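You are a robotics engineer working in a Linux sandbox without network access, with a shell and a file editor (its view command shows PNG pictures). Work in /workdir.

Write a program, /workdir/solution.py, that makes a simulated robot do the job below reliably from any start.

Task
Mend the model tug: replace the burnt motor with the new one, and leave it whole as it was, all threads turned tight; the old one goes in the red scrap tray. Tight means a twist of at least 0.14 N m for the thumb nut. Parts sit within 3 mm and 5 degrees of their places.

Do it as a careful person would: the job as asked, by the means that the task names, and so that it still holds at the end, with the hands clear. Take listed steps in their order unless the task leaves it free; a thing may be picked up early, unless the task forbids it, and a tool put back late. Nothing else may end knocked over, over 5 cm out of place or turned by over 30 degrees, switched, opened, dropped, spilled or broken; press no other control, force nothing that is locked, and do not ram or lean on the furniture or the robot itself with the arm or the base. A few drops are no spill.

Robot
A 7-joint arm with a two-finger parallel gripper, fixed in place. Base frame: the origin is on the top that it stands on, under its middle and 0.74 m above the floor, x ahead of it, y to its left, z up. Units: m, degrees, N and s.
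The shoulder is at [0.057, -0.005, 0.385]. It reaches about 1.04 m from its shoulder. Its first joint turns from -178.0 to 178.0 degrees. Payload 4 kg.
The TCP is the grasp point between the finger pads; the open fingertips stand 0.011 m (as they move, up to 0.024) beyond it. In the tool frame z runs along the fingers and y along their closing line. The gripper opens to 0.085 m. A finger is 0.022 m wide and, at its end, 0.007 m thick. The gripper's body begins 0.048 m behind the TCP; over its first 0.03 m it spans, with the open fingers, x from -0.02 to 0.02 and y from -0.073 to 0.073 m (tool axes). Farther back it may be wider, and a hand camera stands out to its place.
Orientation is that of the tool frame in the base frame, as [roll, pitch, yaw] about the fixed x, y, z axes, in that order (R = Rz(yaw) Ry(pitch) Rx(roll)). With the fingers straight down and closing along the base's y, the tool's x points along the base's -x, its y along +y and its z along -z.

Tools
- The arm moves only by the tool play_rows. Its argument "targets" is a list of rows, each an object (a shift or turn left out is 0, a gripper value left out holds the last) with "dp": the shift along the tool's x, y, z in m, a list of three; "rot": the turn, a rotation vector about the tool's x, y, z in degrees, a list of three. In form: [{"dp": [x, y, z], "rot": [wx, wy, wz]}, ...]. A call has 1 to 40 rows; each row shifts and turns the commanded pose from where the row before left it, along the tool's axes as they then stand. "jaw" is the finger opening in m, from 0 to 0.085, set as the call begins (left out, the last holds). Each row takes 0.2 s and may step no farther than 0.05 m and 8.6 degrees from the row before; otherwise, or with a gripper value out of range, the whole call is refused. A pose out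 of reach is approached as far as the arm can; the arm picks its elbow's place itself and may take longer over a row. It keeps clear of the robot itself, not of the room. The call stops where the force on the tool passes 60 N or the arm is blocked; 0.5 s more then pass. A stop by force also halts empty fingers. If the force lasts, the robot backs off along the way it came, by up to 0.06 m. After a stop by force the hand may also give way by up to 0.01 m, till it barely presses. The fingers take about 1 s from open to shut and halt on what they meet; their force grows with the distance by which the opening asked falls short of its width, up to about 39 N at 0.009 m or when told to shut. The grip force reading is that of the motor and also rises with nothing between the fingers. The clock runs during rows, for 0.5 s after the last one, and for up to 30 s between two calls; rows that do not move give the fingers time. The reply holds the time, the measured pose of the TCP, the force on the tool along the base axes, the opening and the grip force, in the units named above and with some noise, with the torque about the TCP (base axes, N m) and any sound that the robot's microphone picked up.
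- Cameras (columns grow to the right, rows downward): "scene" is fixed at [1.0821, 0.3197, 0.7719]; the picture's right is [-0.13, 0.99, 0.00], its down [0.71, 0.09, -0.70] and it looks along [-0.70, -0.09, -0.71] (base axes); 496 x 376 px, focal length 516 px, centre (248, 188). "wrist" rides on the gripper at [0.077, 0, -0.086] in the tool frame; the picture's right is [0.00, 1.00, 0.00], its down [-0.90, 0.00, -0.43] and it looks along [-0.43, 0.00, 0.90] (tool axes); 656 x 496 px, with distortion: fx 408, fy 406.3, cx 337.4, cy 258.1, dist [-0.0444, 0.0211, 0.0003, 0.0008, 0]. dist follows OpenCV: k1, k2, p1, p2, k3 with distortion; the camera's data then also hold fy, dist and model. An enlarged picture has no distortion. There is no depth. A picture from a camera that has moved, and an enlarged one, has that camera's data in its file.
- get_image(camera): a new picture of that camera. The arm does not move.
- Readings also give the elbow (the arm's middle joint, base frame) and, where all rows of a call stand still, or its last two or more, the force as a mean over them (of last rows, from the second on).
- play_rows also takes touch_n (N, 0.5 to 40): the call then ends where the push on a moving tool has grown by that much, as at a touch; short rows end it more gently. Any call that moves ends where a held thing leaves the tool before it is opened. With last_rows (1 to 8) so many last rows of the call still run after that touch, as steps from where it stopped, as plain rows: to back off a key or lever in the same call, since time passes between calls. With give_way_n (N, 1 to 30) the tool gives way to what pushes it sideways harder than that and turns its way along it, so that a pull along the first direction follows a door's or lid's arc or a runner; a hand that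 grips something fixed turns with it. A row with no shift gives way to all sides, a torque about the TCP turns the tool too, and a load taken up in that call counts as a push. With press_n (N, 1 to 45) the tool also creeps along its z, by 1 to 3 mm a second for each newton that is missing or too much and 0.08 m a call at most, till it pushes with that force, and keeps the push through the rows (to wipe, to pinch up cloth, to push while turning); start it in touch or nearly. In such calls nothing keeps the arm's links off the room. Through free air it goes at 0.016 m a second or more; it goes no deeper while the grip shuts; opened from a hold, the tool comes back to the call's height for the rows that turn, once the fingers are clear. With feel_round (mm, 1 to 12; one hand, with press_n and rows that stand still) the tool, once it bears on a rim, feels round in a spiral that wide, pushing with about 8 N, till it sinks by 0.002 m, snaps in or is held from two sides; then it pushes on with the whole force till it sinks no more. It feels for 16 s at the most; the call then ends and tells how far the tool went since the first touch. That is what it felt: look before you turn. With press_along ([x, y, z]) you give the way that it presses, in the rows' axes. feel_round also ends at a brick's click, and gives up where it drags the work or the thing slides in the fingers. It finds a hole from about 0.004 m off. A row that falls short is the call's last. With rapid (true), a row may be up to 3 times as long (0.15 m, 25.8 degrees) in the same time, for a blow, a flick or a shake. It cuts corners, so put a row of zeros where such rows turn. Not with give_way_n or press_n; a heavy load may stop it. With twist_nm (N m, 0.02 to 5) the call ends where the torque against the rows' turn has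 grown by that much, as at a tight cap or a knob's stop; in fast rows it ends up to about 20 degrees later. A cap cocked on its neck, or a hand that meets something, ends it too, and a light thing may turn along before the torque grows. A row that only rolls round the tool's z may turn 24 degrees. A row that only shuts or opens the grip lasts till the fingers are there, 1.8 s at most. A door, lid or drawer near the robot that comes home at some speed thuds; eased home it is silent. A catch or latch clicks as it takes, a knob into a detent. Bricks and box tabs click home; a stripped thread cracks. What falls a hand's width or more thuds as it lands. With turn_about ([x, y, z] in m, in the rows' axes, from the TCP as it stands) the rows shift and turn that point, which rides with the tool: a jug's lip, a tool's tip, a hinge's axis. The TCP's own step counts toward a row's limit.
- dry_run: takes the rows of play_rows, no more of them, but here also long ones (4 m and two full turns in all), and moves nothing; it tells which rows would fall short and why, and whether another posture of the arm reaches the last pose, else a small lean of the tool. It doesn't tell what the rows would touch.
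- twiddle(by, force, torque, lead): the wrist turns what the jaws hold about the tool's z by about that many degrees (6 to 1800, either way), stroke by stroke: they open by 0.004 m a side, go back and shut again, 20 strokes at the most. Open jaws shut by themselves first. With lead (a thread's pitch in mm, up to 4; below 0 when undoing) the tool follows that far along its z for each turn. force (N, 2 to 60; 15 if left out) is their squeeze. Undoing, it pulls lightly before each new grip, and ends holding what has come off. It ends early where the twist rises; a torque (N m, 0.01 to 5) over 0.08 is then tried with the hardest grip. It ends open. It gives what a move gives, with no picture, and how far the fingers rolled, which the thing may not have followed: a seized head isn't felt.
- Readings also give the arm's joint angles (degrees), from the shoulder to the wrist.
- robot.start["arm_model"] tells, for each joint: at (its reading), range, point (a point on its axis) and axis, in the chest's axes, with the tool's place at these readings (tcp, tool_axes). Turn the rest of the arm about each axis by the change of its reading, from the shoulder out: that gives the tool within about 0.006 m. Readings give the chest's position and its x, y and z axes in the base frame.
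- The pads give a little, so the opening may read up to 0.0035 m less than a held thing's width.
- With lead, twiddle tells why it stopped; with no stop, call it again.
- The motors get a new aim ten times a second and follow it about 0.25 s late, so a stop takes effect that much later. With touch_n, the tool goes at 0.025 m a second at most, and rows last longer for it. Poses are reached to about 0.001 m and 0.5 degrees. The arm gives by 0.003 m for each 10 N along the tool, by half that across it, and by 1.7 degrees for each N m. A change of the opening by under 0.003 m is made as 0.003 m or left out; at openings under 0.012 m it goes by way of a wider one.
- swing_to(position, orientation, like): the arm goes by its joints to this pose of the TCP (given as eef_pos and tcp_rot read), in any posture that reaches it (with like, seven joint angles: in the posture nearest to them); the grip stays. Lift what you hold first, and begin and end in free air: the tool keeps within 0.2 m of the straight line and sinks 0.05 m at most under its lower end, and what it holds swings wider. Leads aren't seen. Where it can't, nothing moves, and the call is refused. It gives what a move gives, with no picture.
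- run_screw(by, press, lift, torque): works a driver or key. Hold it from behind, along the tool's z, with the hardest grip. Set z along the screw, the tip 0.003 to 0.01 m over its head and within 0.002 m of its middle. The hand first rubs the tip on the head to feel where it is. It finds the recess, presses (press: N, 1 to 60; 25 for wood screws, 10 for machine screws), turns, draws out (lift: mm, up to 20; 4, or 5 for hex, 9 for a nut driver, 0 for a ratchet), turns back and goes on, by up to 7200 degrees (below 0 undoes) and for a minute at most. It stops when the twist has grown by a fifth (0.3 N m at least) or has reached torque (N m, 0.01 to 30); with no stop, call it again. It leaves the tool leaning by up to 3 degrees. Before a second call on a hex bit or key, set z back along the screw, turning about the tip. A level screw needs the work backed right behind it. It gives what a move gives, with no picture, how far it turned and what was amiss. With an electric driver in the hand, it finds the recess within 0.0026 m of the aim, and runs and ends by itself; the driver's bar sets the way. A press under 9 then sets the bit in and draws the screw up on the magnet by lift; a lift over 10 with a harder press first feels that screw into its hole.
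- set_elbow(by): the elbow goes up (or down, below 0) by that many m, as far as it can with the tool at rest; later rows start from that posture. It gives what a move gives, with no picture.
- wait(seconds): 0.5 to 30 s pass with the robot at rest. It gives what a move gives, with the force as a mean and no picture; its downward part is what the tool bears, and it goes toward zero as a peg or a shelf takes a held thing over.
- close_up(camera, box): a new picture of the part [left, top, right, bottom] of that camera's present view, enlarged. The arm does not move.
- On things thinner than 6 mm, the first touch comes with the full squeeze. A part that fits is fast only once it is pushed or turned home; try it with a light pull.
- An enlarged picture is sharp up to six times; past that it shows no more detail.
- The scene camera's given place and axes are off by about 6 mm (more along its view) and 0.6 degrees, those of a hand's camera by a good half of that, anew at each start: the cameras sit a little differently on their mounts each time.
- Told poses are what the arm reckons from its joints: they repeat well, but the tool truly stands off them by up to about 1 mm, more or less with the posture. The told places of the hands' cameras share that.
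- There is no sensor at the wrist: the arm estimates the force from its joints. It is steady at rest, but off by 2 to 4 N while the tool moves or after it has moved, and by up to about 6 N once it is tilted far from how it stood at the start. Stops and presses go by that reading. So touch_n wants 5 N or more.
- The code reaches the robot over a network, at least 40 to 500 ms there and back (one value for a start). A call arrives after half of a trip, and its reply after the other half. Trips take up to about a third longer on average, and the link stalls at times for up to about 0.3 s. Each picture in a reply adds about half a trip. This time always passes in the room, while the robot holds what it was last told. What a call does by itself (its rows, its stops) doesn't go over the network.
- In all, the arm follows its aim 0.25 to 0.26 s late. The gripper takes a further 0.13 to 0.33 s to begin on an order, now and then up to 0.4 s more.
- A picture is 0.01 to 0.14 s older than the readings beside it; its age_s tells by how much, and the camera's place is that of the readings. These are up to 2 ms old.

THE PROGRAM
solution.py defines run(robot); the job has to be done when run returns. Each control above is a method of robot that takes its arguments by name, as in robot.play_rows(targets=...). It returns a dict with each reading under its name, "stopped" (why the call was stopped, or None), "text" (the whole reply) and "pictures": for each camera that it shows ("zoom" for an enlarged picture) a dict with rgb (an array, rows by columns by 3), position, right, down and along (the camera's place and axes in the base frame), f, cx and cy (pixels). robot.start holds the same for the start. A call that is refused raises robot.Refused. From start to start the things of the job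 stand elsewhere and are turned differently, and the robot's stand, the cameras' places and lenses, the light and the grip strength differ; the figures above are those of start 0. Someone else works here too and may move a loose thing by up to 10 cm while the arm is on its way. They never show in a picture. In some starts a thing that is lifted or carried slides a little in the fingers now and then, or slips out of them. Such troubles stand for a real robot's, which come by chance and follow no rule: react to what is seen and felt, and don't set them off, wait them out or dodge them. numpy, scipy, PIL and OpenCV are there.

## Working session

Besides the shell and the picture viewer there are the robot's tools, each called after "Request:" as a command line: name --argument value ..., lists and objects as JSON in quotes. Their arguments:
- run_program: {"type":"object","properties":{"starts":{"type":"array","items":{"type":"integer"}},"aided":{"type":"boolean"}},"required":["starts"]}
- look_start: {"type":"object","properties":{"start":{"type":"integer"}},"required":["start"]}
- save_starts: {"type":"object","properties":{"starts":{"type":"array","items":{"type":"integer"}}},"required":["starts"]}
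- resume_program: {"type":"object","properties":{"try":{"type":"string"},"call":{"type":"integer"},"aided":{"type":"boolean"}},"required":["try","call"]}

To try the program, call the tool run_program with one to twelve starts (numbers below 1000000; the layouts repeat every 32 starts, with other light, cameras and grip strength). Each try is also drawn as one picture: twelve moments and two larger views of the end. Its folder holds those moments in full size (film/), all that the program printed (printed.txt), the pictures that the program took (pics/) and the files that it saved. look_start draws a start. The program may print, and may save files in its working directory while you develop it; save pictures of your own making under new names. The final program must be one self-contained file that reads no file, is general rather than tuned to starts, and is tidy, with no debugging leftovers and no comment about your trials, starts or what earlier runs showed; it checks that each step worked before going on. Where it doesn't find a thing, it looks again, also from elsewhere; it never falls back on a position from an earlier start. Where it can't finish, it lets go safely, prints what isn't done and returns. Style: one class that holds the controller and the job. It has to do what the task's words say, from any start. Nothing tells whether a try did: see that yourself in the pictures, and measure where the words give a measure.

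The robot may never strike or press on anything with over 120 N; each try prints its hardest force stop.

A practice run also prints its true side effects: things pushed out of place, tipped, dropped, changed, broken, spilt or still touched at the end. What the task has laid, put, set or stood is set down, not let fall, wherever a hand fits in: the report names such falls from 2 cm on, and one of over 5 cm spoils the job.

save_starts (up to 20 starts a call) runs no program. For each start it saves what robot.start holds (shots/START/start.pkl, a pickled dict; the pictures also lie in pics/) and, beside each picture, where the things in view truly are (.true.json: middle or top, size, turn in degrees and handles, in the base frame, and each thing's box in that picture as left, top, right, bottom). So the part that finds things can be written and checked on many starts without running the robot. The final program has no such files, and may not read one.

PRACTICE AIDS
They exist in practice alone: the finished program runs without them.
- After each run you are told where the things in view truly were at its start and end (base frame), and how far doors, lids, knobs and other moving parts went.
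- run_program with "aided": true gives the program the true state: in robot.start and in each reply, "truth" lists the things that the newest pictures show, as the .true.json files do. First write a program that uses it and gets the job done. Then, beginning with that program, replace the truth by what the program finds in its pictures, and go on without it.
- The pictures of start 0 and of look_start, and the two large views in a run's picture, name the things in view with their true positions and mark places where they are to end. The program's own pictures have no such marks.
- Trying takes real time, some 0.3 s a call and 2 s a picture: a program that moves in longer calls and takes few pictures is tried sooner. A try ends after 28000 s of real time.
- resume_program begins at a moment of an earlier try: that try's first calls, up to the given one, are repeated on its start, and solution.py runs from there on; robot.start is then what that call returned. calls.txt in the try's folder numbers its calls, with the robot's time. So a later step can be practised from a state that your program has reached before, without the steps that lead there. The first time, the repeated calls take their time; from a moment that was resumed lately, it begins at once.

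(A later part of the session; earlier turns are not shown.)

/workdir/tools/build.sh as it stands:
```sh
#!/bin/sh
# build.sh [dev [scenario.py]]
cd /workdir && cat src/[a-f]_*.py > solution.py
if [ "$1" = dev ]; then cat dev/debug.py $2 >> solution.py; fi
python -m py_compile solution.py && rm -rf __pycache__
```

```bash
cd /workdir && cat src/b_models.py src/d_things.py
```

```text
# ---------------------------------------------------------------- the things

MAT_TOP, DECK_TOP, TRAY_FLOOR = 0.010, 0.072, 0.014
STUDS = {"fore nut": (40, 13), "aft nut": (-40, -13)}
SIGNS = list(product((1, -1), repeat=2))
ALONG_X = pose(roll=90, yaw=90)


def hull_solids():
    """The hull on its stand; the origin is on the table under the motor, x points to the bow."""
    port = [(-145, 12), (-135, 32), (-110, 46), (-60, 53), (30, 53), (80, 43), (120, 24), (145, 3)]
    deck = [(x, -y) for x, y in port] + port[::-1]
    plain = {"seen": False}
    return ([prism(deck, 45, 71.9, "wood", "", **plain), prism(np.multiply(deck, 0.8), 20, 45, **plain),
             box(-88, 88, -42, 42, 10, 22, **plain), box(-59.4, 59.4, -25, 25, 72, 75, "white", ""),
             box(20.4, 23.4, -8, 8, 75, 87.5, **plain), box(-34, -21, -7, 7, 75, 79, **plain)]
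            + [rod((*a, 72.1), (*b, 72.1), 1.9, "dark") for a, b in zip(deck, deck[1:] + deck[:1])]
            + [box(52 * s, 60 * s, 18 * t, 25.5 * t, 75, 82, **plain) for s, t in SIGNS]
            + [box(13 * s, 19 * s, 12.5 * t, 16.4 * t, 75, 86.5, **plain) for s, t in SIGNS]
            + [prism(circle(3, x, y, 8), 75, 114, **plain) for x, y in STUDS.values()]
            + [prism(circle(3, x, y, 8), 72, 85, **plain) for x, y in ((113, 0), (-112, 16), (-112, -16))])


def deckhouse_solids(at=np.eye(4)):
    """The walls, the open underside, the doors and the pegs for the funnel and the wheelhouse."""
    return [box(-63.4, 63.4, -28.9, 28.9, -25.5, 25, "white", at=at),
            mark(rectangle(-60.4, 60.4, -25.9, 25.9), 25.5, at @ pose(roll=180), "white"),
            *[mark(rectangle(40.3, 55.3, -25 * s, 12 * s), 28.9, at @ pose(roll=90 * s)) for s in (1, -1)],
            prism(circle(8.1, -30, 0, 16), 25, 34.5, at=at), box(21.3, 45.7, -11, 11, 25, 33.5, at=at)]


def wheelhouse_solids(at=np.eye(4)):
    """The roof, the walls, the lamp and the socket."""
    return [box(-22.8, 22.8, -21.8, 21.8, 14.5, 17.2, "white", at=at),
            box(-19.5, 19.5, -19.5, 19.5, -17.5, 14.5, "brown", at=at),
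            prism(circle(2.9, 11.2, 0, 10), 17.2, 22.2, "polished", at=at),
            mark(rectangle(-13, 13, -12, 12), 17.5, at @ pose(roll=180))]


def funnel_solids(at=np.eye(4)):
    """The wall, its black band and the bores at both ends."""
    return [prism(circle(13.4), -20, 12.2, "yellow", at=at), prism(circle(13.7), 12.2, 20, "", "dark", at=at),
            prism(circle(11.3), 0, 20.1, at=at), mark(circle(10), 20, at @ pose(roll=180))]


def motor_solids(cap, can, flats):
    section = np.delete(np.clip(circle(11.85), (-12, -9.8), (12, 9.8)), [5, 6, 7, 17, 18, 19], 0)
    return [prism(section, -20, 12.1, can, at=ALONG_X), prism(section, 12.1, 20, cap, at=ALONG_X),
            prism(circle(4.1, corners=14), -31, -24, "brass", at=ALONG_X),
            box(-19.9, 12, -6.1, 6.1, -9.9, 9.9, flats, "", seen=flats != can)]


def tray_solids():
    corner = circle(8, 50.3, 35.5, 12)[:4]
    rim = list(np.r_[corner, corner[::-1] * (-1, 1), -corner, corner[::-1] * (1, -1)])
    return ([box(-55, 55, -40, 40, 10, 14, "red", seen=False)]
            + [box(55 * s, 58.5 * s, -38, 38, 14, 30, "red", seen=False) for s in (1, -1)]
            + [box(-53, 53, 40 * s, 43.5 * s, 14, 30, "red", seen=False) for s in (1, -1)]
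            + [rod((*a, 29.6), (*b, 29.6), 2, "red") for a, b in zip(rim, rim[1:] + rim[:1])])


def tip_reach(opening):
    """How far the fingertips stand beyond the TCP; they swing forward as they shut."""
    return np.sqrt(0.0575 ** 2 - (opening / 2 - 0.0057) ** 2) - 0.033


@cache
def hand_shapes(opening_mm):
    """The fingers alone and the whole hand with its camera, in the tool frame."""
    w, tip = opening_mm / 2, tip_reach(opening_mm * MM) / MM
    swing = np.arcsin(37 / 57.5) - np.arcsin((w - 5.5) / 57.5) - 0.12
    y, z = 30.6 + 31.7 * np.cos(swing), 31.7 * np.sin(swing) - 83.5
    fingers = []
    for at in (ALONG_X, pose(yaw=180) @ ALONG_X):
        fingers += [box(w, w + 7.3, tip - 38, tip, -11, 11, at=at),
                    prism([(w + 2, tip - 45), (w + 17, tip - 45), (w + 16, tip - 26), (w + 13, tip - 18),
                           (w + 2, tip - 18)], -8, 8, at=at),
                    prism([(w, tip - 58), (w + 31, tip - 58), (w + 31, tip - 47), (w + 15, tip - 38),
                           (w, tip - 38)], -14, 14, at=at),
                    prism([(6, -95), (30, -95), (w + 16, tip - 48), (w, tip - 50)], -20, 20, at=at),
                    prism([(30, -95), (y + 4, z - 9), (y + 8, z), (w + 33, tip - 49), (w + 20, tip - 46)],
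                          -14, 14, at=at)]
    body = [box(-20, 20, -30, 30, -70, -48), box(-38, 38, -43, 43, -160, -70), box(60, 102, -22, 22, -122, -78),
            box(-55, 86, -45, 45, -165, -120), box(-56, -30, -30, 30, -127, -88),
            prism(circle(48, corners=8), -360, -165)]
    return shape(fingers, 8), shape(fingers + body, 8)


def part(solids, spacing, cues, twins=(np.eye(4),), rests=((0, 0),), pinches=(), turns=(np.eye(4),)):
    """A thing with the tints to seek it by, the turns that leave it alike and the ways it can lie.

    A pinch is the closing line (axis of the thing, or None for level and across its x axis), the width there,
    the point between the pads, how far the fingertips may reach past that point (all mm) and its cost.
    turns are those after which only its details tell it apart.
    """
    return SimpleNamespace(form=shape(solids, spacing), cues=cues.split(), pinches=pinches, twins=twins,
                           rests=[pose(0, 0, 0, *rest) for rest in rests], turns=turns)


def motor(cap, can, flats):
    return part(motor_solids(cap, can, flats), 2, cap + " brass", EITHER_FACE, [(0, 0), (90, 0), (0, 90)],
                [(1, 24, (0, 0, 0), (5, 2), 0), (0, 51, (-5.5, 0, 0), (5, 1), 20), (2, 20, (0, 0, 0), (5, 2), 30),
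                 (1, 24, (13, 0, 0), (4,), 35), (1, 24, (-13, 0, 0), (4,), 35), (None, 24, (0, 0, 0), (4,), 32)])


ROUND = [pose(yaw=yaw) for yaw in range(0, 360, 15)]
EITHER_END = [pose(), pose(yaw=180)]
EITHER_FACE = [pose(), pose(roll=180)]
ANY_FACE = [(0, 0), (180, 0), (90, 0), (-90, 0), (0, 90), (0, -90)]
NUT = part([prism(circle(11), -2.7, 7, "polished"), prism(circle(6.75, corners=20), -7, -2.6, "polished"),
            prism(circle(3.85, corners=16), -7.1, 7.1)], 2, "brass", ROUND, [(0, 0), (0, 180), (0, 90), (0, 48)],
           [(1, 21, (0, 0, 2), (6, 3, 0), 0), (2, 14, (0, 0, 0), (5,), 60)])
PARTS = {
    "hull": part(hull_solids(), 5, "wood"),
    "tray": part(tray_solids(), 4, "red", EITHER_END),
    "deckhouse": part(deckhouse_solids(), 4, "white", rests=ANY_FACE, turns=EITHER_END, pinches=[
        (1, 58, (0, 0, 13), (9,), 0), (1, 58, (42, 0, 0), (9,), 30), (1, 58, (-42, 0, 0), (9,), 30),
        (1, 58, (0, 0, 23), (3,), 60), (2, 51, (0, 15, 0), (9,), 30), (2, 51, (0, -15, 0), (9,), 30),
        (2, 51, (-52, 0, 0), (6,), 40), (2, 51, (56, 0, 0), (6,), 40)]),
    "wheelhouse": part(wheelhouse_solids(), 3, "brown", rests=ANY_FACE, turns=ROUND[::6], pinches=[
        (1, 44, (0, 0, 10), (8,), 0), (0, 46, (0, 0, 10), (8,), 0), (2, 40, (0, 0, 2.5), (8,), 30)]),
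    "funnel": part(funnel_solids(), 2.5, "yellow", ROUND, [(0, 0), (0, 180), (0, 90)], [
        (1, 27, (0, 0, 4), (8, 4), 0), (1, 27, (0, 0, -6), (8, 4), 10)]),
    "clamp": part([box(-50, 50, -22, 22, -3.95, 3.95, "blue"),
                   *[prism(circle(3.6, x, y, 16), -4.05, 4.05) for x, y in STUDS.values()]], 3, "blue",
                  EITHER_END, [(0, 0), (180, 0), (90, 0), (0, 90)], [
        (1, 44, (0, 0, 0), (2.5,), 0), (1, 44, (25, 0, 0), (2.5,), 25), (1, 44, (-25, 0, 0), (2.5,), 25),
        (2, 8, (0, 0, 0), (5,), 30)], EITHER_FACE),
    "fore nut": NUT,
    "aft nut": NUT,
    "burnt motor": motor("dark", "dark", "dark"),
    "new motor": motor("white", "", "steel"),
}

# Where each part belongs, on what.
SEATS = {
    "deckhouse": ("hull", pose(z=0.0975)),
    "wheelhouse": ("deckhouse", pose(x=0.034, z=0.043)),
    "funnel": ("deckhouse", pose(x=-0.030, z=0.0455)),
    "clamp": ("hull", pose(z=0.099)),
    "burnt motor": ("hull", pose(z=0.085)),
    "new motor": ("hull", pose(z=0.085)),
    **{nut: ("hull", pose(x * MM, y * MM, 0.110)) for nut, (x, y) in STUDS.items()},
}


def whole_tug(spacing, *more):
    house = SEATS["deckhouse"][1]
    wheelhouse, funnel = (house @ SEATS[name][1] for name in ("wheelhouse", "funnel"))
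    return shape(hull_solids() + deckhouse_solids(house)[:1] + wheelhouse_solids(wheelhouse)[:2]
                 + funnel_solids(funnel)[:3] + list(more), spacing)


# ---------------------------------------------------------------- finding things

SURE = 0.45
IN_PLACE = (1, 1, 0, 0, 0, 2)
ON_LEVEL = (5, 5, 0, 0, 0, 8)
ASKEW = (5, 5, 4, 8, 8, 8)
BETWEEN_PADS = (5, 1, 5, 1, 8, 1)
WIDE = (3, 2, 1.5, 1, 0.7, 0.4)
LEVELS = (MAT_TOP, 0.0, TRAY_FLOOR, DECK_TOP, 0.075, 0.095, 0.103, 0.109)


def blockers(world, name):
    return [(PARTS[other].form, at, 0.5 * MM) for other, at in world.items() if other != name]


@cache
def ways_to_lie(name):
    thing, ways = PARTS[name], []
    for rest, yaw in product(thing.rests, range(0, 360, 15)):
        way = pose(yaw=yaw) @ rest
        if all(abs(way @ twin - other).max() > 0.05 for other in ways for twin in thing.twins):
            ways.append(way)
    return ways


def height_range(name, at):
    heights = carry(at, PARTS[name].form.outer)[:, 2]
    return heights.min(), heights.max()


def tipped(name, at):
    """Angle by which a thing is off standing the right way up."""
    return min(lean(at @ twin) for twin in PARTS[name].twins)


def mismatch(name, at, place):
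    """Distance and angle between a thing and a place, whichever twin of it suits best."""
    if PARTS[name].twins is ROUND:
        return distance(at, place), lean(inverse(place) @ at)
    return distance(at, place), min(turn_between(at @ twin, place) for twin in PARTS[name].twins)


def laid_flat(name, at):
    """The nearest pose in which a thing lies on one of its faces, and the angle to it."""
    thing = PARTS[name]
    ups = [at[:3, :3] @ twin[:3, :3] @ rest[2, :3] for rest in thing.rests for twin in thing.twins]
    up = max(ups, key=lambda axis: axis[2])
    return spun(at, leant(up, UP)), lean(leant(up, UP))


def roof_levels(world):
    """The height of the deckhouse's upper face, if it is known."""
    walls = PARTS["deckhouse"].form.corners[0]
    return tuple(carry(at, walls)[:, 2].max() for name, at in world.items() if name == "deckhouse")


def borne(world, name, point, level, radius):
    """Tells whether there is something to stand on at this level, within a radius of a point."""
    shapes = [(form, at) for form, at, _ in blockers(world, name)]
    if level <= MAT_TOP:
        return all(clearance(np.array([[*point[:2], level + 4 * MM]]), *placed)[0] > 0 for placed in shapes)
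    below = np.c_[np.r_[[point[:2]], circle(radius, *point[:2], 8)], np.full(9, level - MM)]
    return any(clearance(below, *placed).min() < 0.3 * MM for placed in shapes)


def buried(name, at, shapes):
    """Tells whether a thing at a pose would reach into any of some placed shapes."""
    points = carry(at, PARTS[name].form.outer)
    return any(clearance(points, form, place).min() < -3 * MM for form, place, *_ in shapes)


def refit(views, name, at, world, slack, sizes=(2, 1.2, 0.7, 0.4), axes=np.eye(4)):
    """Fits a thing from a guess at its pose, seeking edges within sizes (mm): (likeness, pose)."""
    form, others = PARTS[name].form, blockers(world, name)
    scale = MM * views[0].focal[0] / distance(views[0].at, at)
    fitted = fit(views, form, at, others, slack, [max(2, round(size * scale)) for size in sizes], axes)
    if PARTS[name].twins is ROUND:
        spin = inverse(fitted) @ at
        fitted = fitted @ pose(yaw=np.degrees(np.arctan2(spin[1, 0] - spin[0, 1], spin[0, 0] + spin[1, 1])))
    marks = np.array([likeness(view, form, fitted, others) for view in views])
    return marks[:, 0] @ marks[:, 1] / max(marks[:, 1].sum(), 0.2), fitted


def in_sight(view, name, world):
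    """What share of a thing a view should show."""
    return likeness(view, PARTS[name].form, world[name], blockers(world, name))[1]


def settle(views, name, at, world):
    """Fits a thing askew, and flat on each level that may bear it; the best: (likeness, pose)."""
    form = PARTS[name].form
    score, free = refit(views, name, at, world, ASKEW, WIDE)
    propped = any(gap(form, free, other, other_at, 4 * MM) < 4 * MM for other, other_at, _ in blockers(world, name))
    found = [(score - (0.07 if propped else 0.2), free)]
    flat, angle = laid_flat(name, free)
    ray = flat[:3, 3] - views[0].at[:3, 3]
    for level in LEVELS + roof_levels(world):
        drop = resting(form, flat, level)[2, 3] - flat[2, 3]
        if angle < 15 and abs(drop) < 8 * MM and borne(world, name, flat[:3, 3], level, 0.3 * max(form.high)):
            score, placed = refit(views, name, shifted(flat, ray * drop / ray[2]), world, ON_LEVEL)
            found.append((score - 0.03 * (level == 0), placed))
    return best(found)


def credit(views, name, score, at, world):
    """Marks a fit down if the thing would be mostly out of sight, upset or inside another: (likeness, pose)."""
    others = blockers(world, name)
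    share = np.mean([likeness(view, PARTS[name].form, at, others)[1] for view in views])
    return score * min(1.0, share / 0.5) * (not buried(name, at, others)) - 0.04 * (tipped(name, at) > 45), at


def shake(views, name, score, at, world):
    """Fits a thing that may lean on something from tilted guesses, as long as these do better: (likeness, pose)."""
    for _ in range(4 if score > 0.2 and PARTS[name].pinches else 0):
        ray = unit(at[:3, 3] - views[0].at[:3, 3])
        starts = [shifted(spun(at, leant(UP, unit(np.r_[side, 1]))), ray * depth)
                  for side, depth in product(circle(0.35, corners=6), (-0.01, 0.01))]
        fits = [refit(views, name, start, world, (8, 8, 8, 15, 15, 15), (6, 4) + WIDE) for start in starts]
        other = best(credit(views, name, *found, world) for found in fits)
        if other[0] < score + 0.08:
            break
        score, at = other[0] - 0.07, other[1]
    return score, at


def fallen(views, name, last, world):
    """Fits a thing that has come down on whatever lies under a pose: (likeness, pose)."""
    form, others = PARTS[name].form, blockers(world, name)
    while height_range(name, last)[0] > MAT_TOP and not buried(name, last, others):
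        last = raised(last, -2 * MM)
    at = best(sweep(views[0], form, turned(last, yaw), others, 0.04) for yaw in range(-24, 25, 6))[1]
    return credit(views, name, *shake(views, name, *settle(views, name, at, world), world), world)


def boss_right(views, name, at, world):
    """A nut's pose, turned over if the views show its boss on the other side.

    Against the nut's face the boss shows only faintly, so a pose in which it points at the camera is favoured.
    """
    def worth(way):
        facing = np.mean([unit(way[:3, 3] - view.at[:3, 3]) @ way[:3, 2] for view in views])
        return refit(views, name, way, world, ASKEW, WIDE)[0] + 0.045 * facing

    over = at @ pose(z=4.3 * MM, roll=180)
    return settle(views, name, over, world)[1] if worth(over) > worth(at) + 0.01 else at


def right_way_round(views, name, at, world):
    """Of the poses that give a thing the same outline, the one that suits its details and what sits on it."""
    def worth(way):
        seats = {other: way @ seat for other, (parent, seat) in SEATS.items() if parent == name and other not in world}
        seen = {other: seat for other, seat in seats.items()
                if refit(views, other, seat, world | {name: way}, IN_PLACE)[0] > SURE}
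        return len(seen) + refit(views, name, way, world | seen, IN_PLACE)[0] + 0.005 * np.allclose(way, at)

    if name in STUDS:
        return boss_right(views, name, at, world)
    return max((at @ turn for turn in PARTS[name].turns), key=worth)


def track(view, name, at, world):
    """Fits a thing that should be about where it was: (likeness, pose)."""
    thing, others = PARTS[name], blockers(world, name)
    slid = best(sweep(view, thing.form, turned(at, yaw), others, 0.015)
                for yaw in ((0,) if thing.twins is ROUND else range(-12, 13, 3)))[1]
    found = [refit([view], name, start, world, ON_LEVEL, WIDE) for start in (at, slid)]
    at = best(found)[1]
    if thing.pinches:
        score, other = settle([view], name, at, world)
        return best(found + [(score - 0.02, other)])
    # One edge of a rail is easily taken for the other.
    return best(found + [refit([view], name, shifted(at, (x, y, 0)), world, ON_LEVEL)
                         for x, y in circle(3 * MM, corners=6)])


def track_held(view, name, at, world):
    """Fits a thing between the pads, where it may have slid: (likeness, pose)."""
    stayed = refit([view], name, at, world, (0, 0.3, 0, 0, 0, 0.3), axes=view.tool)
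    starts = [shifted(at, view.tool[:3, :3] @ (x * MM, 0, z * MM))
              for x, z in ((0, 0), (2.5, 2), (5, 5), (-2.5, -2), (-5, -4), (0, 8))]
    score, slid = best(refit([view], name, start, world, BETWEEN_PADS, WIDE, view.tool) for start in starts)
    return best([stayed, (score - 0.03, slid)])


def seek(views, name, world, area):
    """Looks for a thing lying any way on any level, mostly on a placed shape: all (likeness, pose)."""
    view, thing, others = views[0], PARTS[name], blockers(world, name)
    span = np.sort(thing.form.high - thing.form.low)
    size = span[1] * view.focal[0] / view.at[2, 3]
    clear = ~cover(view, view.screens)
    likely, taken = cover(view, [(*area, 0)]), cover(view, others)
    pixels = [pixel for cue in thing.cues for allowed in (likely & ~taken, likely & taken, ~likely)
              for pixel in patches(view, cue, size, 3, (clear & allowed).astype(np.float32))]
    guesses = []
    for pixel, level in product(pixels, (MAT_TOP, DECK_TOP, 0.1, *roof_levels(world)) if thing.pinches else [MAT_TOP]):
        if borne(world, name, on_level(view, pixel, level + span[0] / 2), level, span[1] / 2):
            for way in ways_to_lie(name):
                lying = resting(thing.form, way, level)
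                start = shifted(lying, on_level(view, pixel, level + span[0] / 2) * (1, 1, 0))
                worth, at = sweep(view, thing.form, start, others, 0.5 * span[2] + 0.006, max(2.0, size / 20))
                guesses.append((worth - 0.02 * (tipped(name, at) > 45), at))
    found, tried = [], []
    for worth, at in ranked(guesses):
        near = [other for other in tried if distance(at, other) < 0.03]
        alike = [other for other in near if distance(at, other) < 0.008 and turn_between(at, other) < 20]
        if len(tried) < 14 and len(near) < 4 and not alike and worth > 0.4 and not buried(name, at, others):
            tried.append(at)
            at = refit([view], name, at, world, ON_LEVEL, (4, 3, 2))[1]
            score, at = settle(views, name, at, world) if thing.pinches else track(view, name, at, world)
            found.append(credit(views, name, score, at, world))
    return found
```

```bash
cd /workdir && tools/build.sh dev dev/sc_toss.py && tail -3 solution.py
```

```text
    except RuntimeError as e: print('FAIL',e)
    m.stand_clear()
SEED=0
```

Request:
run_program --starts '[3,9,14,20,25,30]' --aided true

```text
start 3: the program ran to its end; ended at 1220 s after 1128 calls; force stops 0; side effects: none; picture: runs/065_start3/film.png
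truly, at the start (base frame, m): new motor middle [0.164, 0.242, 0.02], turned -78.0 degrees; tug deckhouse middle [0.093, 0.51, 0.102], turned 90.0 degrees; tug wheelhouse middle [0.093, 0.544, 0.143], turned 90.0 degrees; yellow funnel middle [0.093, 0.48, 0.143], turned 90.0 degrees; tug tray top [0.043, 0.745, 0.014], turned 90.0 degrees; tug hull middle [0.093, 0.51, 0.062], turned 90.0 degrees; tug repair board middle [0.123, 0.51, 0.005], turned 90.0 degrees
truly, at the end (base frame, m): new motor middle [0.164, 0.242, 0.02], turned -78.0 degrees; blue motor clamp middle [0.181, 0.487, 0.014], turned 75.0 degrees; tug deckhouse middle [0.244, 0.513, 0.04], turned 82.0 degrees; tug wheelhouse middle [0.248, 0.546, 0.081], turned 82.0 degrees; yellow funnel middle [0.24, 0.483, 0.081], turned 88.0 degrees; thumb nut middle [0.093, 0.424, 0.079], turned -69.0 degrees; thumb nut middle [0.205, 0.359, 0.017], turned -68.0 degrees; burnt motor middle [0.094, 0.504, 0.085], turned 90.0 degrees; tug tray top [0.043, 0.745, 0.014], turned 90.0 degrees; leaflet middle [-0.211, 0.519, 0.133], turned 87.0 degrees
fore nut (-91.3 -11.4 79.1|0.0 -0.0 -90.1) ok 30s
fore nut (-76.5 -14.1 79.1|0.0 -0.0 -84.1) ok 33s
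fore nut (78.9 -99.3 18.3|93.7 70.7 34.4) ok 62s
clamp (-835.4 134.7 6.8|-8.2 3.1 -95.2) FAIL the clamp would not go to its place
t 1220.5 pics 121 gaps [128.6 206.9 226.3 469.1] forecast miss 102

start 9: the program ran to its end; ended at 1283 s after 637 calls; force stops 0; side effects: none; picture: runs/065_start9/film.png
truly, at the start (base frame, m): new motor middle [0.033, 0.302, 0.02], turned 70.0 degrees; tug deckhouse middle [0.143, 0.51, 0.102], turned 90.0 degrees; tug wheelhouse middle [0.143, 0.544, 0.143], turned 90.0 degrees; yellow funnel middle [0.143, 0.48, 0.143], turned 90.0 degrees; tug tray top [0.093, 0.745, 0.014], turned 90.0 degrees; leaflet middle [-0.132, 0.507, 0.133], turned 94.0 degrees
truly, at the end (base frame, m): new motor middle [0.033, 0.302, 0.02], turned 70.0 degrees; blue motor clamp middle [-0.015, 0.516, 0.012], turned 93.0 degrees; tug deckhouse middle [0.284, 0.509, 0.04], turned 75.0 degrees; tug wheelhouse middle [0.292, 0.542, 0.081], turned 75.0 degrees; yellow funnel middle [0.276, 0.48, 0.081], turned 75.0 degrees; thumb nut middle [0.144, 0.424, 0.079], turned -120.0 degrees; thumb nut middle [0.254, 0.36, 0.017], turned -108.0 degrees; burnt motor middle [0.144, 0.504, 0.085], turned 90.0 degrees; tug tray top [0.093, 0.745, 0.014], turned 90.0 degrees; leaflet middle [-0.132, 0.507, 0.133], turned 94.0 degrees; tug hull middle [0.144, 0.51, 0.062], turned 90.0 degrees; tug repair board middle [0.173, 0.51, 0.005], turned 90.0 degrees; red scrap tray middle [0.093, 0.745, 0.021], turned 90.0 degrees
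fore nut (145.0 179.5 9.8|-81.2 71.0 26.1) ok 469s
fore nut (-2.8 101.3 17.1|0.0 -0.0 -101.8) ok 0s
fore nut (109.9 126.7 18.8|-98.3 84.5 69.5) ok 35s
clamp (5.5 158.1 11.2|159.7 1.3 3.1) FAIL the clamp would not go to its place
t 1283.4 pics 119 gaps [101.4  61.4 281.4 412. ] forecast miss 217

start 14: the program ran to its end; ended at 985 s after 599 calls; force stops 0; side effects: none; picture: runs/065_start14/film.png
truly, at the start (base frame, m): new motor middle [0.49, 0.142, 0.02], turned -128.0 degrees; tug deckhouse middle [0.462, 0.26, 0.102], turned 45.0 degrees; tug wheelhouse middle [0.486, 0.284, 0.143], turned 45.0 degrees; yellow funnel middle [0.44, 0.238, 0.143], turned 45.0 degrees; tug tray top [0.592, 0.461, 0.014], turned 45.0 degrees; tug hull middle [0.462, 0.26, 0.062], turned 45.0 degrees; leaflet middle [0.272, 0.489, 0.133], turned 42.0 degrees; tug repair board middle [0.483, 0.238, 0.005], turned 45.0 degrees; red scrap tray middle [0.592, 0.461, 0.021], turned 45.0 degrees
truly, at the end (base frame, m): new motor middle [0.489, 0.139, 0.02], turned -133.0 degrees; blue motor clamp middle [0.622, 0.263, 0.014], turned 75.0 degrees; tug deckhouse middle [0.391, 0.021, 0.04], turned 15.0 degrees; tug wheelhouse middle [0.423, 0.029, 0.081], turned 15.0 degrees; yellow funnel middle [0.361, 0.013, 0.081], turned 15.0 degrees; thumb nut middle [0.403, 0.198, 0.079], turned 15.0 degrees; thumb nut middle [0.522, 0.32, 0.079], turned -142.0 degrees; burnt motor middle [0.459, 0.255, 0.085], turned 46.0 degrees; tug tray top [0.593, 0.461, 0.014], turned 45.0 degrees; tug hull middle [0.463, 0.259, 0.062], turned 46.0 degrees; tug repair board middle [0.483, 0.239, 0.005], turned 45.0 degrees; red scrap tray middle [0.593, 0.461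, 0.021], turned 45.0 degrees
fore nut (32.7 -37.7 81.4|-179.8 88.7 92.1) ok 36s
fore nut (111.9 97.3 21.0|1.7 90.0 0.0) Trying again: the fore nut slipped out of the fingers.
ok 81s
fore nut (64.3 40.1 79.1|0.0 -0.0 -32.7) ok 32s
clamp (19.2 -106.0 14.0|-180.0 0.0 20.7) ok 72s
clamp (-0.7 144.1 14.1|-180.0 -0.0 -29.9) Trying again: the clamp slipped out of the fingers.
ok 146s
t 984.7 pics 106 gaps [ 46.8  81.1 159.9 395.9] forecast miss 30

start 20: the program ran to its end; ended at 914 s after 500 calls; force stops 0; side effects: none; picture: runs/065_start20/film.png
truly, at the start (base frame, m): new motor middle [0.002, 0.331, 0.02], turned -162.0 degrees; tug deckhouse middle [0.093, 0.51, 0.102], turned 90.0 degrees; tug wheelhouse middle [0.093, 0.544, 0.143], turned 90.0 degrees; yellow funnel middle [0.093, 0.48, 0.143], turned 90.0 degrees; tug tray top [0.043, 0.745, 0.014], turned 90.0 degrees; tug hull middle [0.093, 0.51, 0.062], turned 90.0 degrees; tug repair board middle [0.123, 0.51, 0.005], turned 90.0 degrees
truly, at the end (base frame, m): new motor middle [0.002, 0.331, 0.02], turned -162.0 degrees; blue motor clamp middle [-0.016, 0.58, 0.014], turned 105.0 degrees; tug deckhouse middle [0.233, 0.509, 0.04], turned 75.0 degrees; tug wheelhouse middle [0.242, 0.542, 0.081], turned 75.0 degrees; yellow funnel middle [0.225, 0.48, 0.081], turned 75.0 degrees; thumb nut middle [0.095, 0.424, 0.079], turned 7.0 degrees; thumb nut middle [0.093, 0.596, 0.079], turned -8.0 degrees; burnt motor middle [0.094, 0.504, 0.085], turned 91.0 degrees; tug tray top [0.043, 0.745, 0.014], turned 90.0 degrees; tug hull middle [0.094, 0.51, 0.062], turned 91.0 degrees; leaflet middle [-0.211, 0.585, 0.133], turned 84.0 degrees; tug repair board middle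 [0.123, 0.51, 0.005], turned 90.0 degrees; red scrap tray middle [0.043, 0.745, 0.021], turned 90.0 degrees
fore nut (-41.2 80.1 17.1|-0.0 -0.0 -71.7) ok 0s
fore nut (-71.8 30.1 79.1|0.0 -0.0 -95.7) ok 35s
fore nut (23.7 -51.2 79.1|-0.0 -0.0 -83.7) ok 37s
clamp (30.6 158.6 12.5|176.5 -8.0 -61.4) ok 126s
clamp (94.2 75.4 21.1|-19.0 0.0 -28.9) ok 42s
t 913.8 pics 88 gaps [169.4 137.  331.6 462. ] forecast miss 94

start 25: the program ran to its end; ended at 407 s after 198 calls; force stops 0; side effects: none; picture: runs/065_start25/film.png
truly, at the start (base frame, m): new motor middle [0.323, 0.263, 0.02], turned 148.0 degrees; tug deckhouse middle [0.462, 0.26, 0.102], turned 45.0 degrees; tug wheelhouse middle [0.486, 0.284, 0.143], turned 45.0 degrees; yellow funnel middle [0.44, 0.238, 0.143], turned 45.0 degrees; tug tray top [0.592, 0.461, 0.014], turned 45.0 degrees; tug hull middle [0.462, 0.26, 0.062], turned 45.0 degrees; tug repair board middle [0.483, 0.238, 0.005], turned 45.0 degrees; leaflet middle [0.233, 0.425, 0.133], turned 51.0 degrees
truly, at the end (base frame, m): new motor middle [0.323, 0.263, 0.02], turned 148.0 degrees; blue motor clamp middle [0.462, 0.259, 0.099], turned 45.0 degrees; tug deckhouse middle [0.56, 0.16, 0.04], turned 30.0 degrees; tug wheelhouse middle [0.589, 0.177, 0.081], turned 30.0 degrees; yellow funnel middle [0.534, 0.145, 0.081], turned 30.0 degrees; thumb nut middle [0.443, 0.222, 0.11], turned 45.0 degrees; thumb nut middle [0.505, 0.335, 0.082], turned -126.0 degrees; tug tray top [0.592, 0.461, 0.014], turned 45.0 degrees; tug hull middle [0.462, 0.259, 0.062], turned 45.0 degrees; tug repair board middle [0.483, 0.238, 0.005], turned 45.0 degrees; red scrap tray middle [0.592, 0.461, 0.021],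 turned 45.0 degrees; leaflet middle [0.233, 0.425, 0.133], turned 51.0 degrees
fore nut (-19.8 -45.6 79.1|-0.0 -0.0 -44.2) ok 40s
Traceback (most recent call last):
  File "solution.py", line 2069, in _move2
    e=forecast(m.robot.start['arm_model'],m.reply,in_steps(m.aim,path,step,8.0))[0][-1]; r=_move(m,path,step,**o)
                                                                                           ~~~~~^^^^^^^^^^^^^^^^^
  File "solution.py", line 1859, in move
    return self.play(rows_through(in_steps(self.aim, path, step, 8.0)), path[-1], **options)
           ~~~~~~~~~^^^^^^^^^^^^^^^^^^^^^^^^^^^^^^^^^^^^^^^^^^^^^^^^^^^^^^^^^^^^^^^^^^^^^^^^
  File "solution.py", line 2035, in _play2
    try: return _play(m, rows, end, **o)
                ~~~~~^^^^^^^^^^^^^^^^^^^
  File "solution.py", line 1851, in play
    raise InterruptedError(f"the {name} slipped out of the fingers")
InterruptedError: the fore nut slipped out of the fingers
t 407.3 pics 36 gaps [136.3 246.7 286.5 488.8] forecast miss 4

start 30: the program ran to its end; ended at 1001 s after 464 calls; force stops 0; side effects: none; picture: runs/065_start30/film.png
truly, at the start (base frame, m): new motor middle [0.361, 0.082, 0.02], turned -34.0 degrees; tug deckhouse middle [0.462, 0.26, 0.102], turned 45.0 degrees; tug wheelhouse middle [0.486, 0.284, 0.143], turned 45.0 degrees; yellow funnel middle [0.44, 0.238, 0.143], turned 45.0 degrees; tug tray top [0.592, 0.461, 0.014], turned 45.0 degrees; tug hull middle [0.462, 0.26, 0.062], turned 45.0 degrees; tug repair board middle [0.483, 0.238, 0.005], turned 45.0 degrees; leaflet middle [0.25, 0.482, 0.133], turned 48.0 degrees; red scrap tray middle [0.592, 0.461, 0.021], turned 45.0 degrees
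truly, at the end (base frame, m): new motor middle [0.361, 0.081, 0.02], turned -34.0 degrees; blue motor clamp middle [0.285, 0.239, 0.014], turned -120.0 degrees; tug deckhouse middle [0.561, 0.161, 0.04], turned 30.0 degrees; tug wheelhouse middle [0.59, 0.178, 0.081], turned 30.0 degrees; yellow funnel middle [0.535, 0.146, 0.081], turned 30.0 degrees; thumb nut middle [0.403, 0.197, 0.079], turned 14.0 degrees; thumb nut middle [0.302, 0.377, 0.01], turned 134.0 degrees; burnt motor middle [0.46, 0.253, 0.085], turned 44.0 degrees; tug tray top [0.593, 0.461, 0.014], turned 45.0 degrees; tug hull middle [0.465, 0.257, 0.062], turned 44.0 degrees; leaflet middle [0.262, 0.491, 0.133], turned 47.0 degrees; tug repair board middle [0.483, 0.238, 0.005], turned 45.0 degrees; red scrap tray middle [0.593, 0.461, 0.021], turned 45.0 degrees
fore nut (-31.6 199.6 11.0|-1.9 90.0 0.0) FAIL the fore nut would not go to its place
clamp (-7.1 78.1 14.0|180.0 0.0 -0.9) ok 145s
clamp (66.6 78.3 20.2|-9.2 -3.8 -21.7) ok 163s
t 1000.6 pics 84 gaps [ 28.7  -2.2  76.2 408.1] forecast miss 52
```

View /workdir/runs/065_start3/film.png

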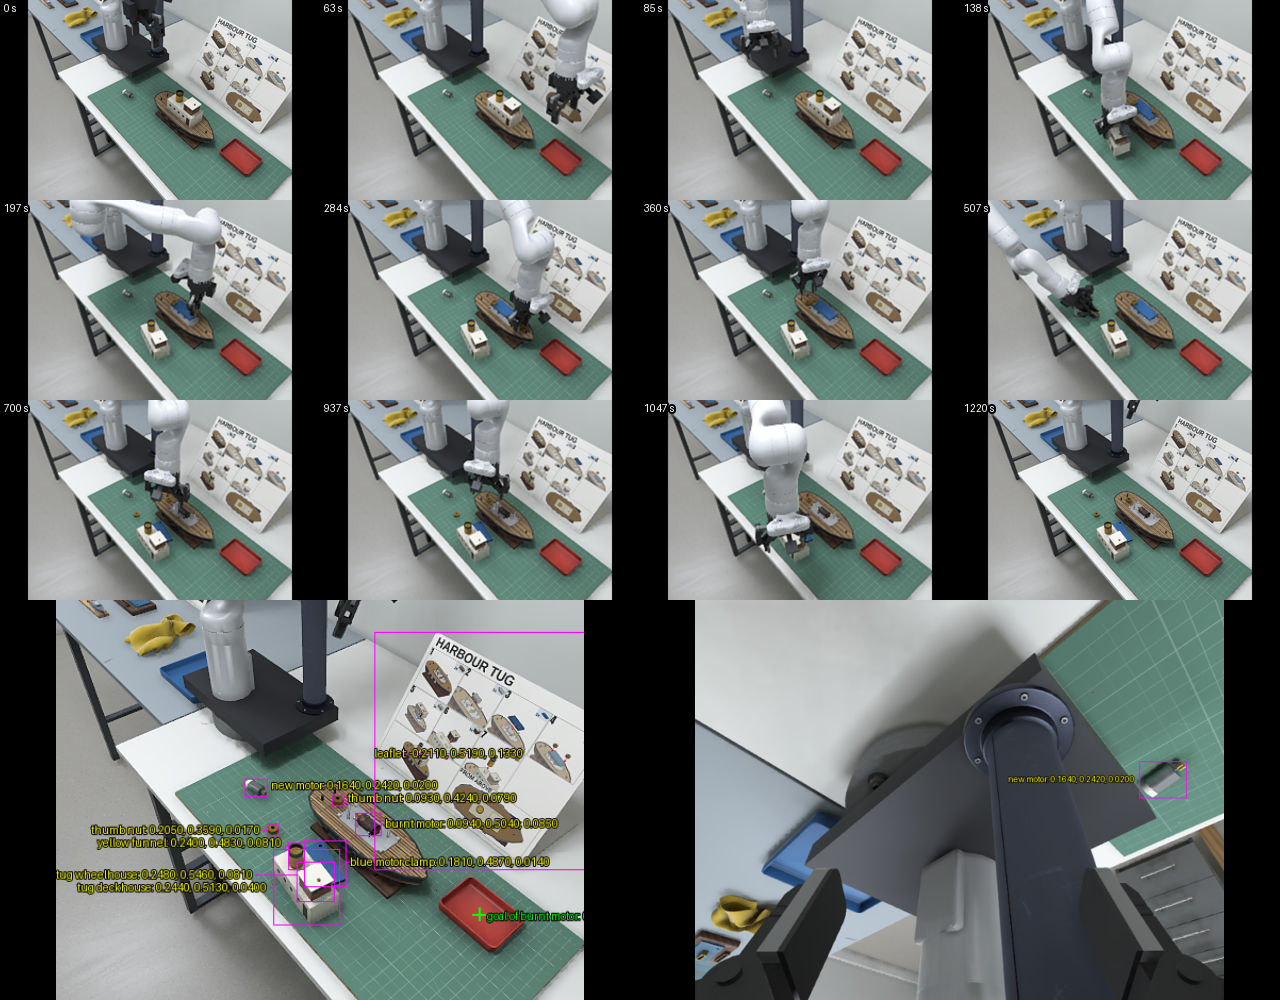

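```bash
cd /workdir && ls runs/065_start3 && grep -n "DROP" runs/065_start3/detail.txt; awk '/DROP clamp/{f=1} f' runs/065_start3/detail.txt | cut -c1-230 | head -70
```

```text
calls.txt
detail.txt
film
film.png
log.pkl
pics
printed.txt
solution.py
89: 293.0 DROP fore nut (-91.9 -11.0 135.1|-0.1 -0.1 -66.5)
127: 358.7 DROP fore nut (-76.4 -14.2 135.5|-0.4 0.0 -109.7)
165: 426.1 DROP fore nut (99.4 -54.9 135.4|-0.0 -0.0 -82.7)
260: 677.0 DROP clamp (-46.1 -64.0 133.9|0.1 -0.0 30.5)
 677.0 DROP clamp (-46.1 -64.0 133.9|0.1 -0.0 30.5)
 684.4 travel (-46.1 -64.0 280.0|180.0 0.0 -12.0) 0.085 -> None j3 -6 j5 3 j6 59 j7 -3 pred 0 
 684.4 seek [#72] clamp  [. (0.0 0.0 0.0|0.0 0.0 -0.0)] -> [[0.4905 (-16.2 -72.3 60.0|104.7 90.0 0.0)] [0.4884 (-16.2 -72.3 60.0|-75.2 90.0 0.0)] [0.4533 (-8.8 -73.7 32.0|90.0 0.0 165.2)]]  cpu5
 694.3 travel (-16.2 -72.3 174.8|180.0 0.0 37.8) 0.085 -> None j3 -15 j5 14 j6 48 j7 39 pred 50 
 700.0 travel (-16.2 -72.3 174.8|180.0 0.0 -62.2) 0.085 -> None j3 10 j5 -10 j6 47 j7 -42 pred -50 
 700.0 seek [#73 #74] clamp  [. (-16.2 -72.3 60.0|104.7 90.0 0.0)] -> [[0.2695 (-17.4 -63.6 76.1|-0.0 0.0 -14.7)] [0.2186 (7.3 -79.8 60.0|-75.6 90.0 0.0)] [0.184 (-9.4 -70.3 76.0|1.6 1.1 -3.6)]]  cpu16
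 700.0 seek [#74 #73] clamp  [. (-16.2 -72.3 60.0|104.7 90.0 0.0)] -> [[0.3457 (-22.3 -74.3 14.1|-0.0 -0.0 -0.0)] [0.3378 (-23.1 -92.8 64.7|0.0 -0.0 0.0)] [0.2751 (-13.8 -81.7 32.0|90.0 -0.0 -14.8)]]  cpu13
 732.3 travel (-50.0 -50.0 220.0|180.0 0.0 -40.4) 0.085 -> None j3 4 j5 -4 j6 48 j7 -26 pred -30 
 732.3 seek [#75] clamp  [. (0.0 0.0 0.0|0.0 0.0 -0.0)] -> [[0.4577 (-22.1 -73.8 32.0|90.0 -0.0 -14.8)] [0.4357 (-19.8 -74.4 32.0|90.0 -0.0 165.1)] [0.3018 (-18.8 -75.7 76.5|0.2 1.9 0.4)]]  cpu11
 750.2 travel (-22.1 -73.8 146.8|180.0 0.0 37.5) 0.085 -> None j3 -14 j5 14 j6 43 j7 38 pred 50 
 756.2 travel (-22.1 -73.8 146.8|180.0 0.0 -62.5) 0.085 -> None j3 11 j5 -12 j6 42 j7 -40 pred -50 
 756.2 seek [#76 #77] clamp  [. (-22.1 -73.8 32.0|90.0 -0.0 -14.8)] -> [[0.3142 (-26.9 -97.0 32.0|90.0 -0.0 -14.8)] [0.3083 (-26.9 -97.0 32.0|90.0 0.0 165.3)] [0.2692 (-21.6 -66.6 32.0|90.0 0.0 179.8)]]  cpu16
 756.2 seek [#77 #76] clamp  [. (-22.1 -73.8 32.0|90.0 -0.0 -14.8)] -> [[0.3998 (-25.9 -74.5 14.1|-0.0 0.0 0.1)] [0.3653 (-34.3 -95.9 64.7|0.0 0.0 0.1)] [0.3481 (-49.0 -96.0 64.7|0.0 0.0 0.1)]]  cpu23
 789.8 travel (-100.0 -50.0 220.0|180.0 0.0 -11.6) 0.085 -> None j3 -2 j5 2 j6 44 j7 -1 pred 0 
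 789.8 seek [#78] clamp  [. (0.0 0.0 0.0|0.0 0.0 -0.0)] -> [[0.5037 (-16.6 -90.2 64.7|0.0 -0.0 -14.7)] [0.4645 (-16.6 -90.2 64.7|-180.0 -0.0 -14.7)] [0.4401 (-14.8 -90.9 77.6|-0.6 0.9 -14.6)]]  cpu7
 802.4 travel (-16.6 -90.2 179.4|180.0 0.0 35.8) 0.085 -> None j3 -13 j5 12 j6 48 j7 41 pred 50 
 808.9 travel (-16.6 -90.2 179.4|180.0 0.0 -64.2) 0.085 -> None j3 13 j5 -12 j6 48 j7 -40 pred -50 
 808.9 seek [#79 #80] clamp  [. (-16.6 -90.2 64.7|0.0 -0.0 -14.7)] -> [[0.3338 (-23.4 -76.9 18.1|1.8 -1.1 -0.5)] [0.2438 (-15.7 -72.5 60.0|-75.6 90.0 0.0)] [0.2303 (-17.0 -72.1 60.0|105.0 90.0 0.0)]]  cpu15
 808.9 seek [#80 #79] clamp  [. (-16.6 -90.2 64.7|0.0 -0.0 -14.7)] -> [[0.32 (-24.2 -97.0 64.7|0.0 -0.0 0.1)] [0.3163 (-60.0 -107.1 32.0|90.0 -0.0 -104.7)] [0.3033 (-59.4 -105.9 32.0|90.0 0.0 75.7)]]  cpu27
 842.2 travel (50.0 -50.0 220.0|180.0 0.0 -8.6) 0.085 -> None j3 0 j5 0 j6 60 j7 0 pred 0 
 842.2 seek [#81] clamp  [. (0.0 0.0 0.0|0.0 0.0 -0.0)] -> [[0.4642 (-21.3 -71.1 32.0|90.0 -0.0 165.1)] [0.3997 (-18.5 -80.2 60.0|4.4 90.0 0.0)] [0.3288 (2.3 -60.3 92.0|94.6 2.3 -15.1)]]  cpu7
 854.4 travel (3.5 -74.6 203.8|180.0 0.0 38.0) 0.085 -> None j3 -13 j5 11 j6 53 j7 42 pred 50 
 858.5 travel (3.5 -74.6 203.8|180.0 0.0 -62.0) 0.085 -> None j3 14 j5 -11 j6 53 j7 -41 pred -50 
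 858.5 seek [#82 #83] clamp  [. (3.5 -74.6 89.0|6.6 -13.7 -0.5)] -> [[0.2911 (-14.1 -66.4 76.1|0.0 -0.0 -14.8)] [0.2787 (-33.1 -72.5 60.0|-179.1 90.0 0.0)] [0.2465 (-14.1 -66.4 76.1|180.0 -0.0 -14.7)]]  cpu9
 858.5 seek [#83 #82] clamp  [. (3.5 -74.6 89.0|6.6 -13.7 -0.5)] -> [[0.3714 (-23.1 -75.0 16.1|1.8 2.4 0.9)] [0.3553 (-20.3 -91.1 64.7|-0.0 0.0 0.0)] [0.277 (-18.1 -77.1 22.0|90.0 0.0 165.3)]]  cpu13
 887.0 travel (-184.6 3.3 217.0|180.0 -10.0 -5.5) 0.085 -> None j3 -5 j5 3 j6 21 j7 -2 pred 1 
 887.0 seek [#84] clamp  [. (0.0 0.0 0.0|0.0 0.0 -0.0)] -> [[0.3162 (-44.1 -63.3 79.1|180.0 -0.0 0.1)] [0.2385 (-32.3 -69.6 76.1|180.0 -0.0 -15.2)] [0.204 (-43.7 -63.9 76.1|-0.0 -0.0 0.3)]]  cpu4
 892.8 travel (-134.7 48.7 217.0|180.0 -10.0 2.2) 0.085 -> None j3 -12 j5 11 j6 25 j7 -10 pred 0 
 892.8 seek [#85] clamp  [. (0.0 0.0 0.0|0.0 0.0 -0.0)] -> [[0.4701 (-27.6 -64.6 82.6|90.0 -0.0 177.7)] [0.3909 (-27.5 -58.6 94.0|90.0 -0.0 177.9)] [0.3685 (-21.5 -57.3 76.1|-0.0 -0.0 -14.8)]]  cpu10
 906.3 travel (-27.6 -64.6 197.4|180.0 0.0 38.4) 0.085 -> None j3 -22 j5 19 j6 50 j7 35 pred 50 
 912.1 travel (-27.6 -64.6 197.4|180.0 0.0 -61.6) 0.085 -> None j3 5 j5 -5 j6 48 j7 -45 pred -49 
 912.1 seek [#86 #87] clamp  [. (-27.6 -64.6 82.6|90.0 -0.0 177.7)] -> [[0.2737 (-20.3 -62.3 79.1|-0.0 -0.0 -14.7)] [0.23 (-20.3 -62.3 79.1|180.0 0.0 -14.7)] [0.2023 (3.5 -76.5 60.0|104.1 90.0 0.0)]]  cpu12
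 912.1 seek [#87 #86] clamp  [. (-27.6 -64.6 82.6|90.0 -0.0 177.7)] -> [[0.408 (-28.2 -74.0 14.0|0.0 -0.0 0.0)] [0.3674 (-28.2 -74.0 14.0|-180.0 -0.0 0.1)] [0.2623 (-12.8 -80.4 32.0|90.0 0.0 165.0)]]  cpu12
 939.6 travel (0.0 -200.0 220.0|180.0 0.0 -24.7) 0.085 -> None j3 -5 j5 4 j6 60 j7 -2 pred 0 
 939.6 seek [#88] clamp  [. (0.0 0.0 0.0|0.0 0.0 -0.0)] -> [[0.429 (-5.3 -95.4 36.0|90.0 -0.0 165.2)] [0.4177 (1.0 -112.2 82.6|90.0 -0.0 165.1)] [0.4174 (-9.6 -113.1 82.6|90.0 -0.0 -0.0)]]  cpu13
 957.0 travel (-5.3 -95.4 150.8|180.0 0.0 35.6) 0.085 -> None j3 -19 j5 19 j6 47 j7 35 pred 50 
 963.0 travel (-5.3 -95.4 150.8|180.0 0.0 -64.4) 0.085 -> None j3 6 j5 -6 j6 45 j7 -44 pred -49 
 963.0 seek [#89 #90] clamp  [. (-5.3 -95.4 36.0|90.0 -0.0 165.2)] -> [[0.3929 (-25.6 -75.0 14.1|-0.0 0.0 -0.1)] [0.3002 (-29.6 -68.9 32.0|90.0 0.0 -14.8)] [0.277 (-40.1 -66.0 32.0|90.0 0.0 -14.9)]]  cpu15
 963.0 seek [#90 #89] clamp  [. (-5.3 -95.4 36.0|90.0 -0.0 165.2)] -> [[0.366 (-25.4 -75.0 14.1|180.0 0.0 -0.0)] [0.3634 (-22.1 -75.0 14.0|0.0 0.0 -0.0)] [0.3348 (-63.1 -75.0 14.0|-0.0 0.0 0.1)]]  cpu31
 997.7 travel (100.0 50.0 220.0|180.0 0.0 1.5) 0.085 -> None j3 -9 j5 8 j6 66 j7 -4 pred 0 
 997.7 seek [#91] clamp  [. (0.0 0.0 0.0|0.0 0.0 -0.0)] -> [[0.3482 (13.9 -83.3 60.0|-98.5 90.0 0.0)] [0.3436 (16.5 -83.6 60.0|77.4 90.0 0.0)] [0.3192 (6.1 -47.5 76.0|0.0 -0.0 -16.9)]]  cpu3
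1002.7 travel (150.0 0.0 220.0|180.0 0.0 -3.0) 0.085 -> None j3 -8 j5 7 j6 76 j7 -2 pred 0 
1002.7 seek [#92] clamp  [. (0.0 0.0 0.0|0.0 0.0 -0.0)] -> [[0.4322 (16.8 -69.8 76.3|3.6 1.7 -0.5)] [0.4208 (17.4 -82.3 60.0|0.7 90.0 0.0)] [0.3785 (14.7 -81.3 64.9|176.2 -2.1 -1.2)]]  cpu4
1010.1 travel (16.8 -69.8 191.1|180.0 0.0 38.8) 0.085 -> None j3 -19 j5 16 j6 54 j7 38 pred 50 
1015.8 travel (16.8 -69.8 191.1|180.0 0.0 -61.2) 0.085 -> None j3 8 j5 -7 j6 52 j7 -44 pred -50 
1015.8 seek [#93 #94] clamp  [. (16.8 -69.8 76.3|3.6 1.7 -0.5)] -> [[0.3538 (-2.0 -68.9 79.0|-0.0 0.0 0.0)] [0.1817 (-18.9 -57.7 32.0|90.0 0.0 -179.9)] [0.1725 (32.9 -51.3 97.0|90.0 -0.0 12.2)]]  cpu15
1015.8 seek [#94 #93] clamp  [. (16.8 -69.8 76.3|3.6 1.7 -0.5)] -> [[0.4065 (-24.3 -74.4 14.0|0.0 0.0 -0.0)] [0.3511 (-14.8 -91.0 64.7|-0.0 0.0 -0.0)] [0.3295 (-21.0 -77.7 32.0|90.0 0.0 -14.7)]]  cpu11
1047.2 travel (100.0 -250.0 220.0|180.0 0.0 -25.0) 0.085 -> None j3 -1 j5 0 j6 78 j7 0 pred 0 
1047.2 seek [#95] clamp  [. (0.0 0.0 0.0|0.0 0.0 -0.0)] -> [[0.3224 (29.0 -126.8 82.6|90.0 0.0 -14.5)] [0.212 (1.9 -81.3 32.0|90.0 0.0 -177.5)] [0.2076 (36.2 -116.0 82.6|90.0 0.0 18.3)]]  cpu8
1058.7 travel (-300.0 -150.0 220.0|180.0 0.0 -41.3) 0.085 -> None j3 2 j5 -1 j6 33 j7 2 pred 1 
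1058.7 seek [#96] clamp  [. (0.0 0.0 0.0|0.0 0.0 -0.0)] -> []  
1060.7 travel (-250.0 -250.0 220.0|180.0 0.0 -47.6) 0.085 -> None j3 5 j5 -4 j6 41 j7 4 pred 0 
1060.7 seek [#97] clamp  [. (0.0 0.0 0.0|0.0 0.0 -0.0)] -> [[-0.0175 (-30.8 -75.4 32.0|90.0 0.0 17.1)] [-0.01761 (-30.8 -75.4 32.0|90.0 -0.0 -162.9)] [-0.02541 (-29.3 -87.9 32.0|90.0 0.0 -0.9)]]  
1065.2 FORECAST off 40 mm [89.6, 28.3, -33.1, 116.1, 18.1, 51.1, -19.1]
1066.0 travel (-218.3 164.1 217.0|180.0 10.0 24.0) 0.085 -> None j3 -33 j5 18 j6 51 j7 -19 pred 0 
1066.0 seek [#98] clamp  [. (0.0 0.0 0.0|0.0 0.0 -0.0)] -> []  
1070.4 travel (215.5 -46.2 217.0|180.0 -10.0 -6.3) 0.085 -> None j3 -20 j5 19 j6 69 j7 -7 pred 0 
1070.4 seek [#99] clamp  [. (0.0 0.0 0.0|0.0 0.0 -0.0)] -> [[0.2899 (-24.6 -72.1 32.0|90.0 0.0 165.6)] [0.2783 (18.0 -91.9 60.0|-165.4 90.0 0.0)] [0.2778 (17.8 -92.3 60.0|14.1 90.0 0.0)]]  cpu2
1074.4 travel (167.8 -237.1 217.0|180.0 -10.0 -21.8) 0.085 -> None j3 -18 j5 17 j6 69 j7 -6 pred 1 
1074.4 seek [#100] clamp  [. (0.0 0.0 0.0|0.0 0.0 -0.0)] -> [[0.2102 (49.0 -133.6 82.6|90.0 -0.0 -101.1)] [0.1269 (40.1 -111.5 110.6|102.6 90.0 0.0)] [0.1202 (40.5 -109.9 110.6|-73.4 90.0 0.0)]]  cpu5
1083.9 travel (-316.0 -7.3 217.0|180.0 10.0 -12.1) 0.085 -> None j3 -28 j5 11 j6 40 j7 -12 pred 1 
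1083.9 seek [#101] clamp  [. (0.0 0.0 0.0|0.0 0.0 -0.0)] -> []  
1086.6 travel (-250.5 59.7 193.2|180.0 30.0 5.6) 0.085 -> None j3 -30 j5 16 j6 65 j7 -19 pred 1 
1086.6 seek [#102] clamp  [. (0.0 0.0 0.0|0.0 0.0 -0.0)] -> []  
1089.7 travel (-257.5 137.9 193.2|180.0 30.0 22.3) 0.085 -> None j3 -34 j5 19 j6 67 j7 -22 pred 1 
1089.7 seek [#103] clamp  [. (0.0 0.0 0.0|0.0 0.0 -0.0)] -> []  
1093.6 travel (-334.7 -20.4 207.9|180.0 20.0 -17.4) 0.085 -> None j3 -25 j5 11 j6 48 j7 -13 pred 1 
1093.6 seek [#104] clamp  [. (0.0 0.0 0.0|0.0 0.0 -0.0)] -> []  
1099.5 travel (215.7 144.8 217.0|180.0 -10.0 8.6) 0.085 -> None j3 -25 j5 24 j6 70 j7 -9 pred 0 
1099.5 seek [#105] clamp  [. (0.0 0.0 0.0|0.0 0.0 -0.0)] -> []  
```

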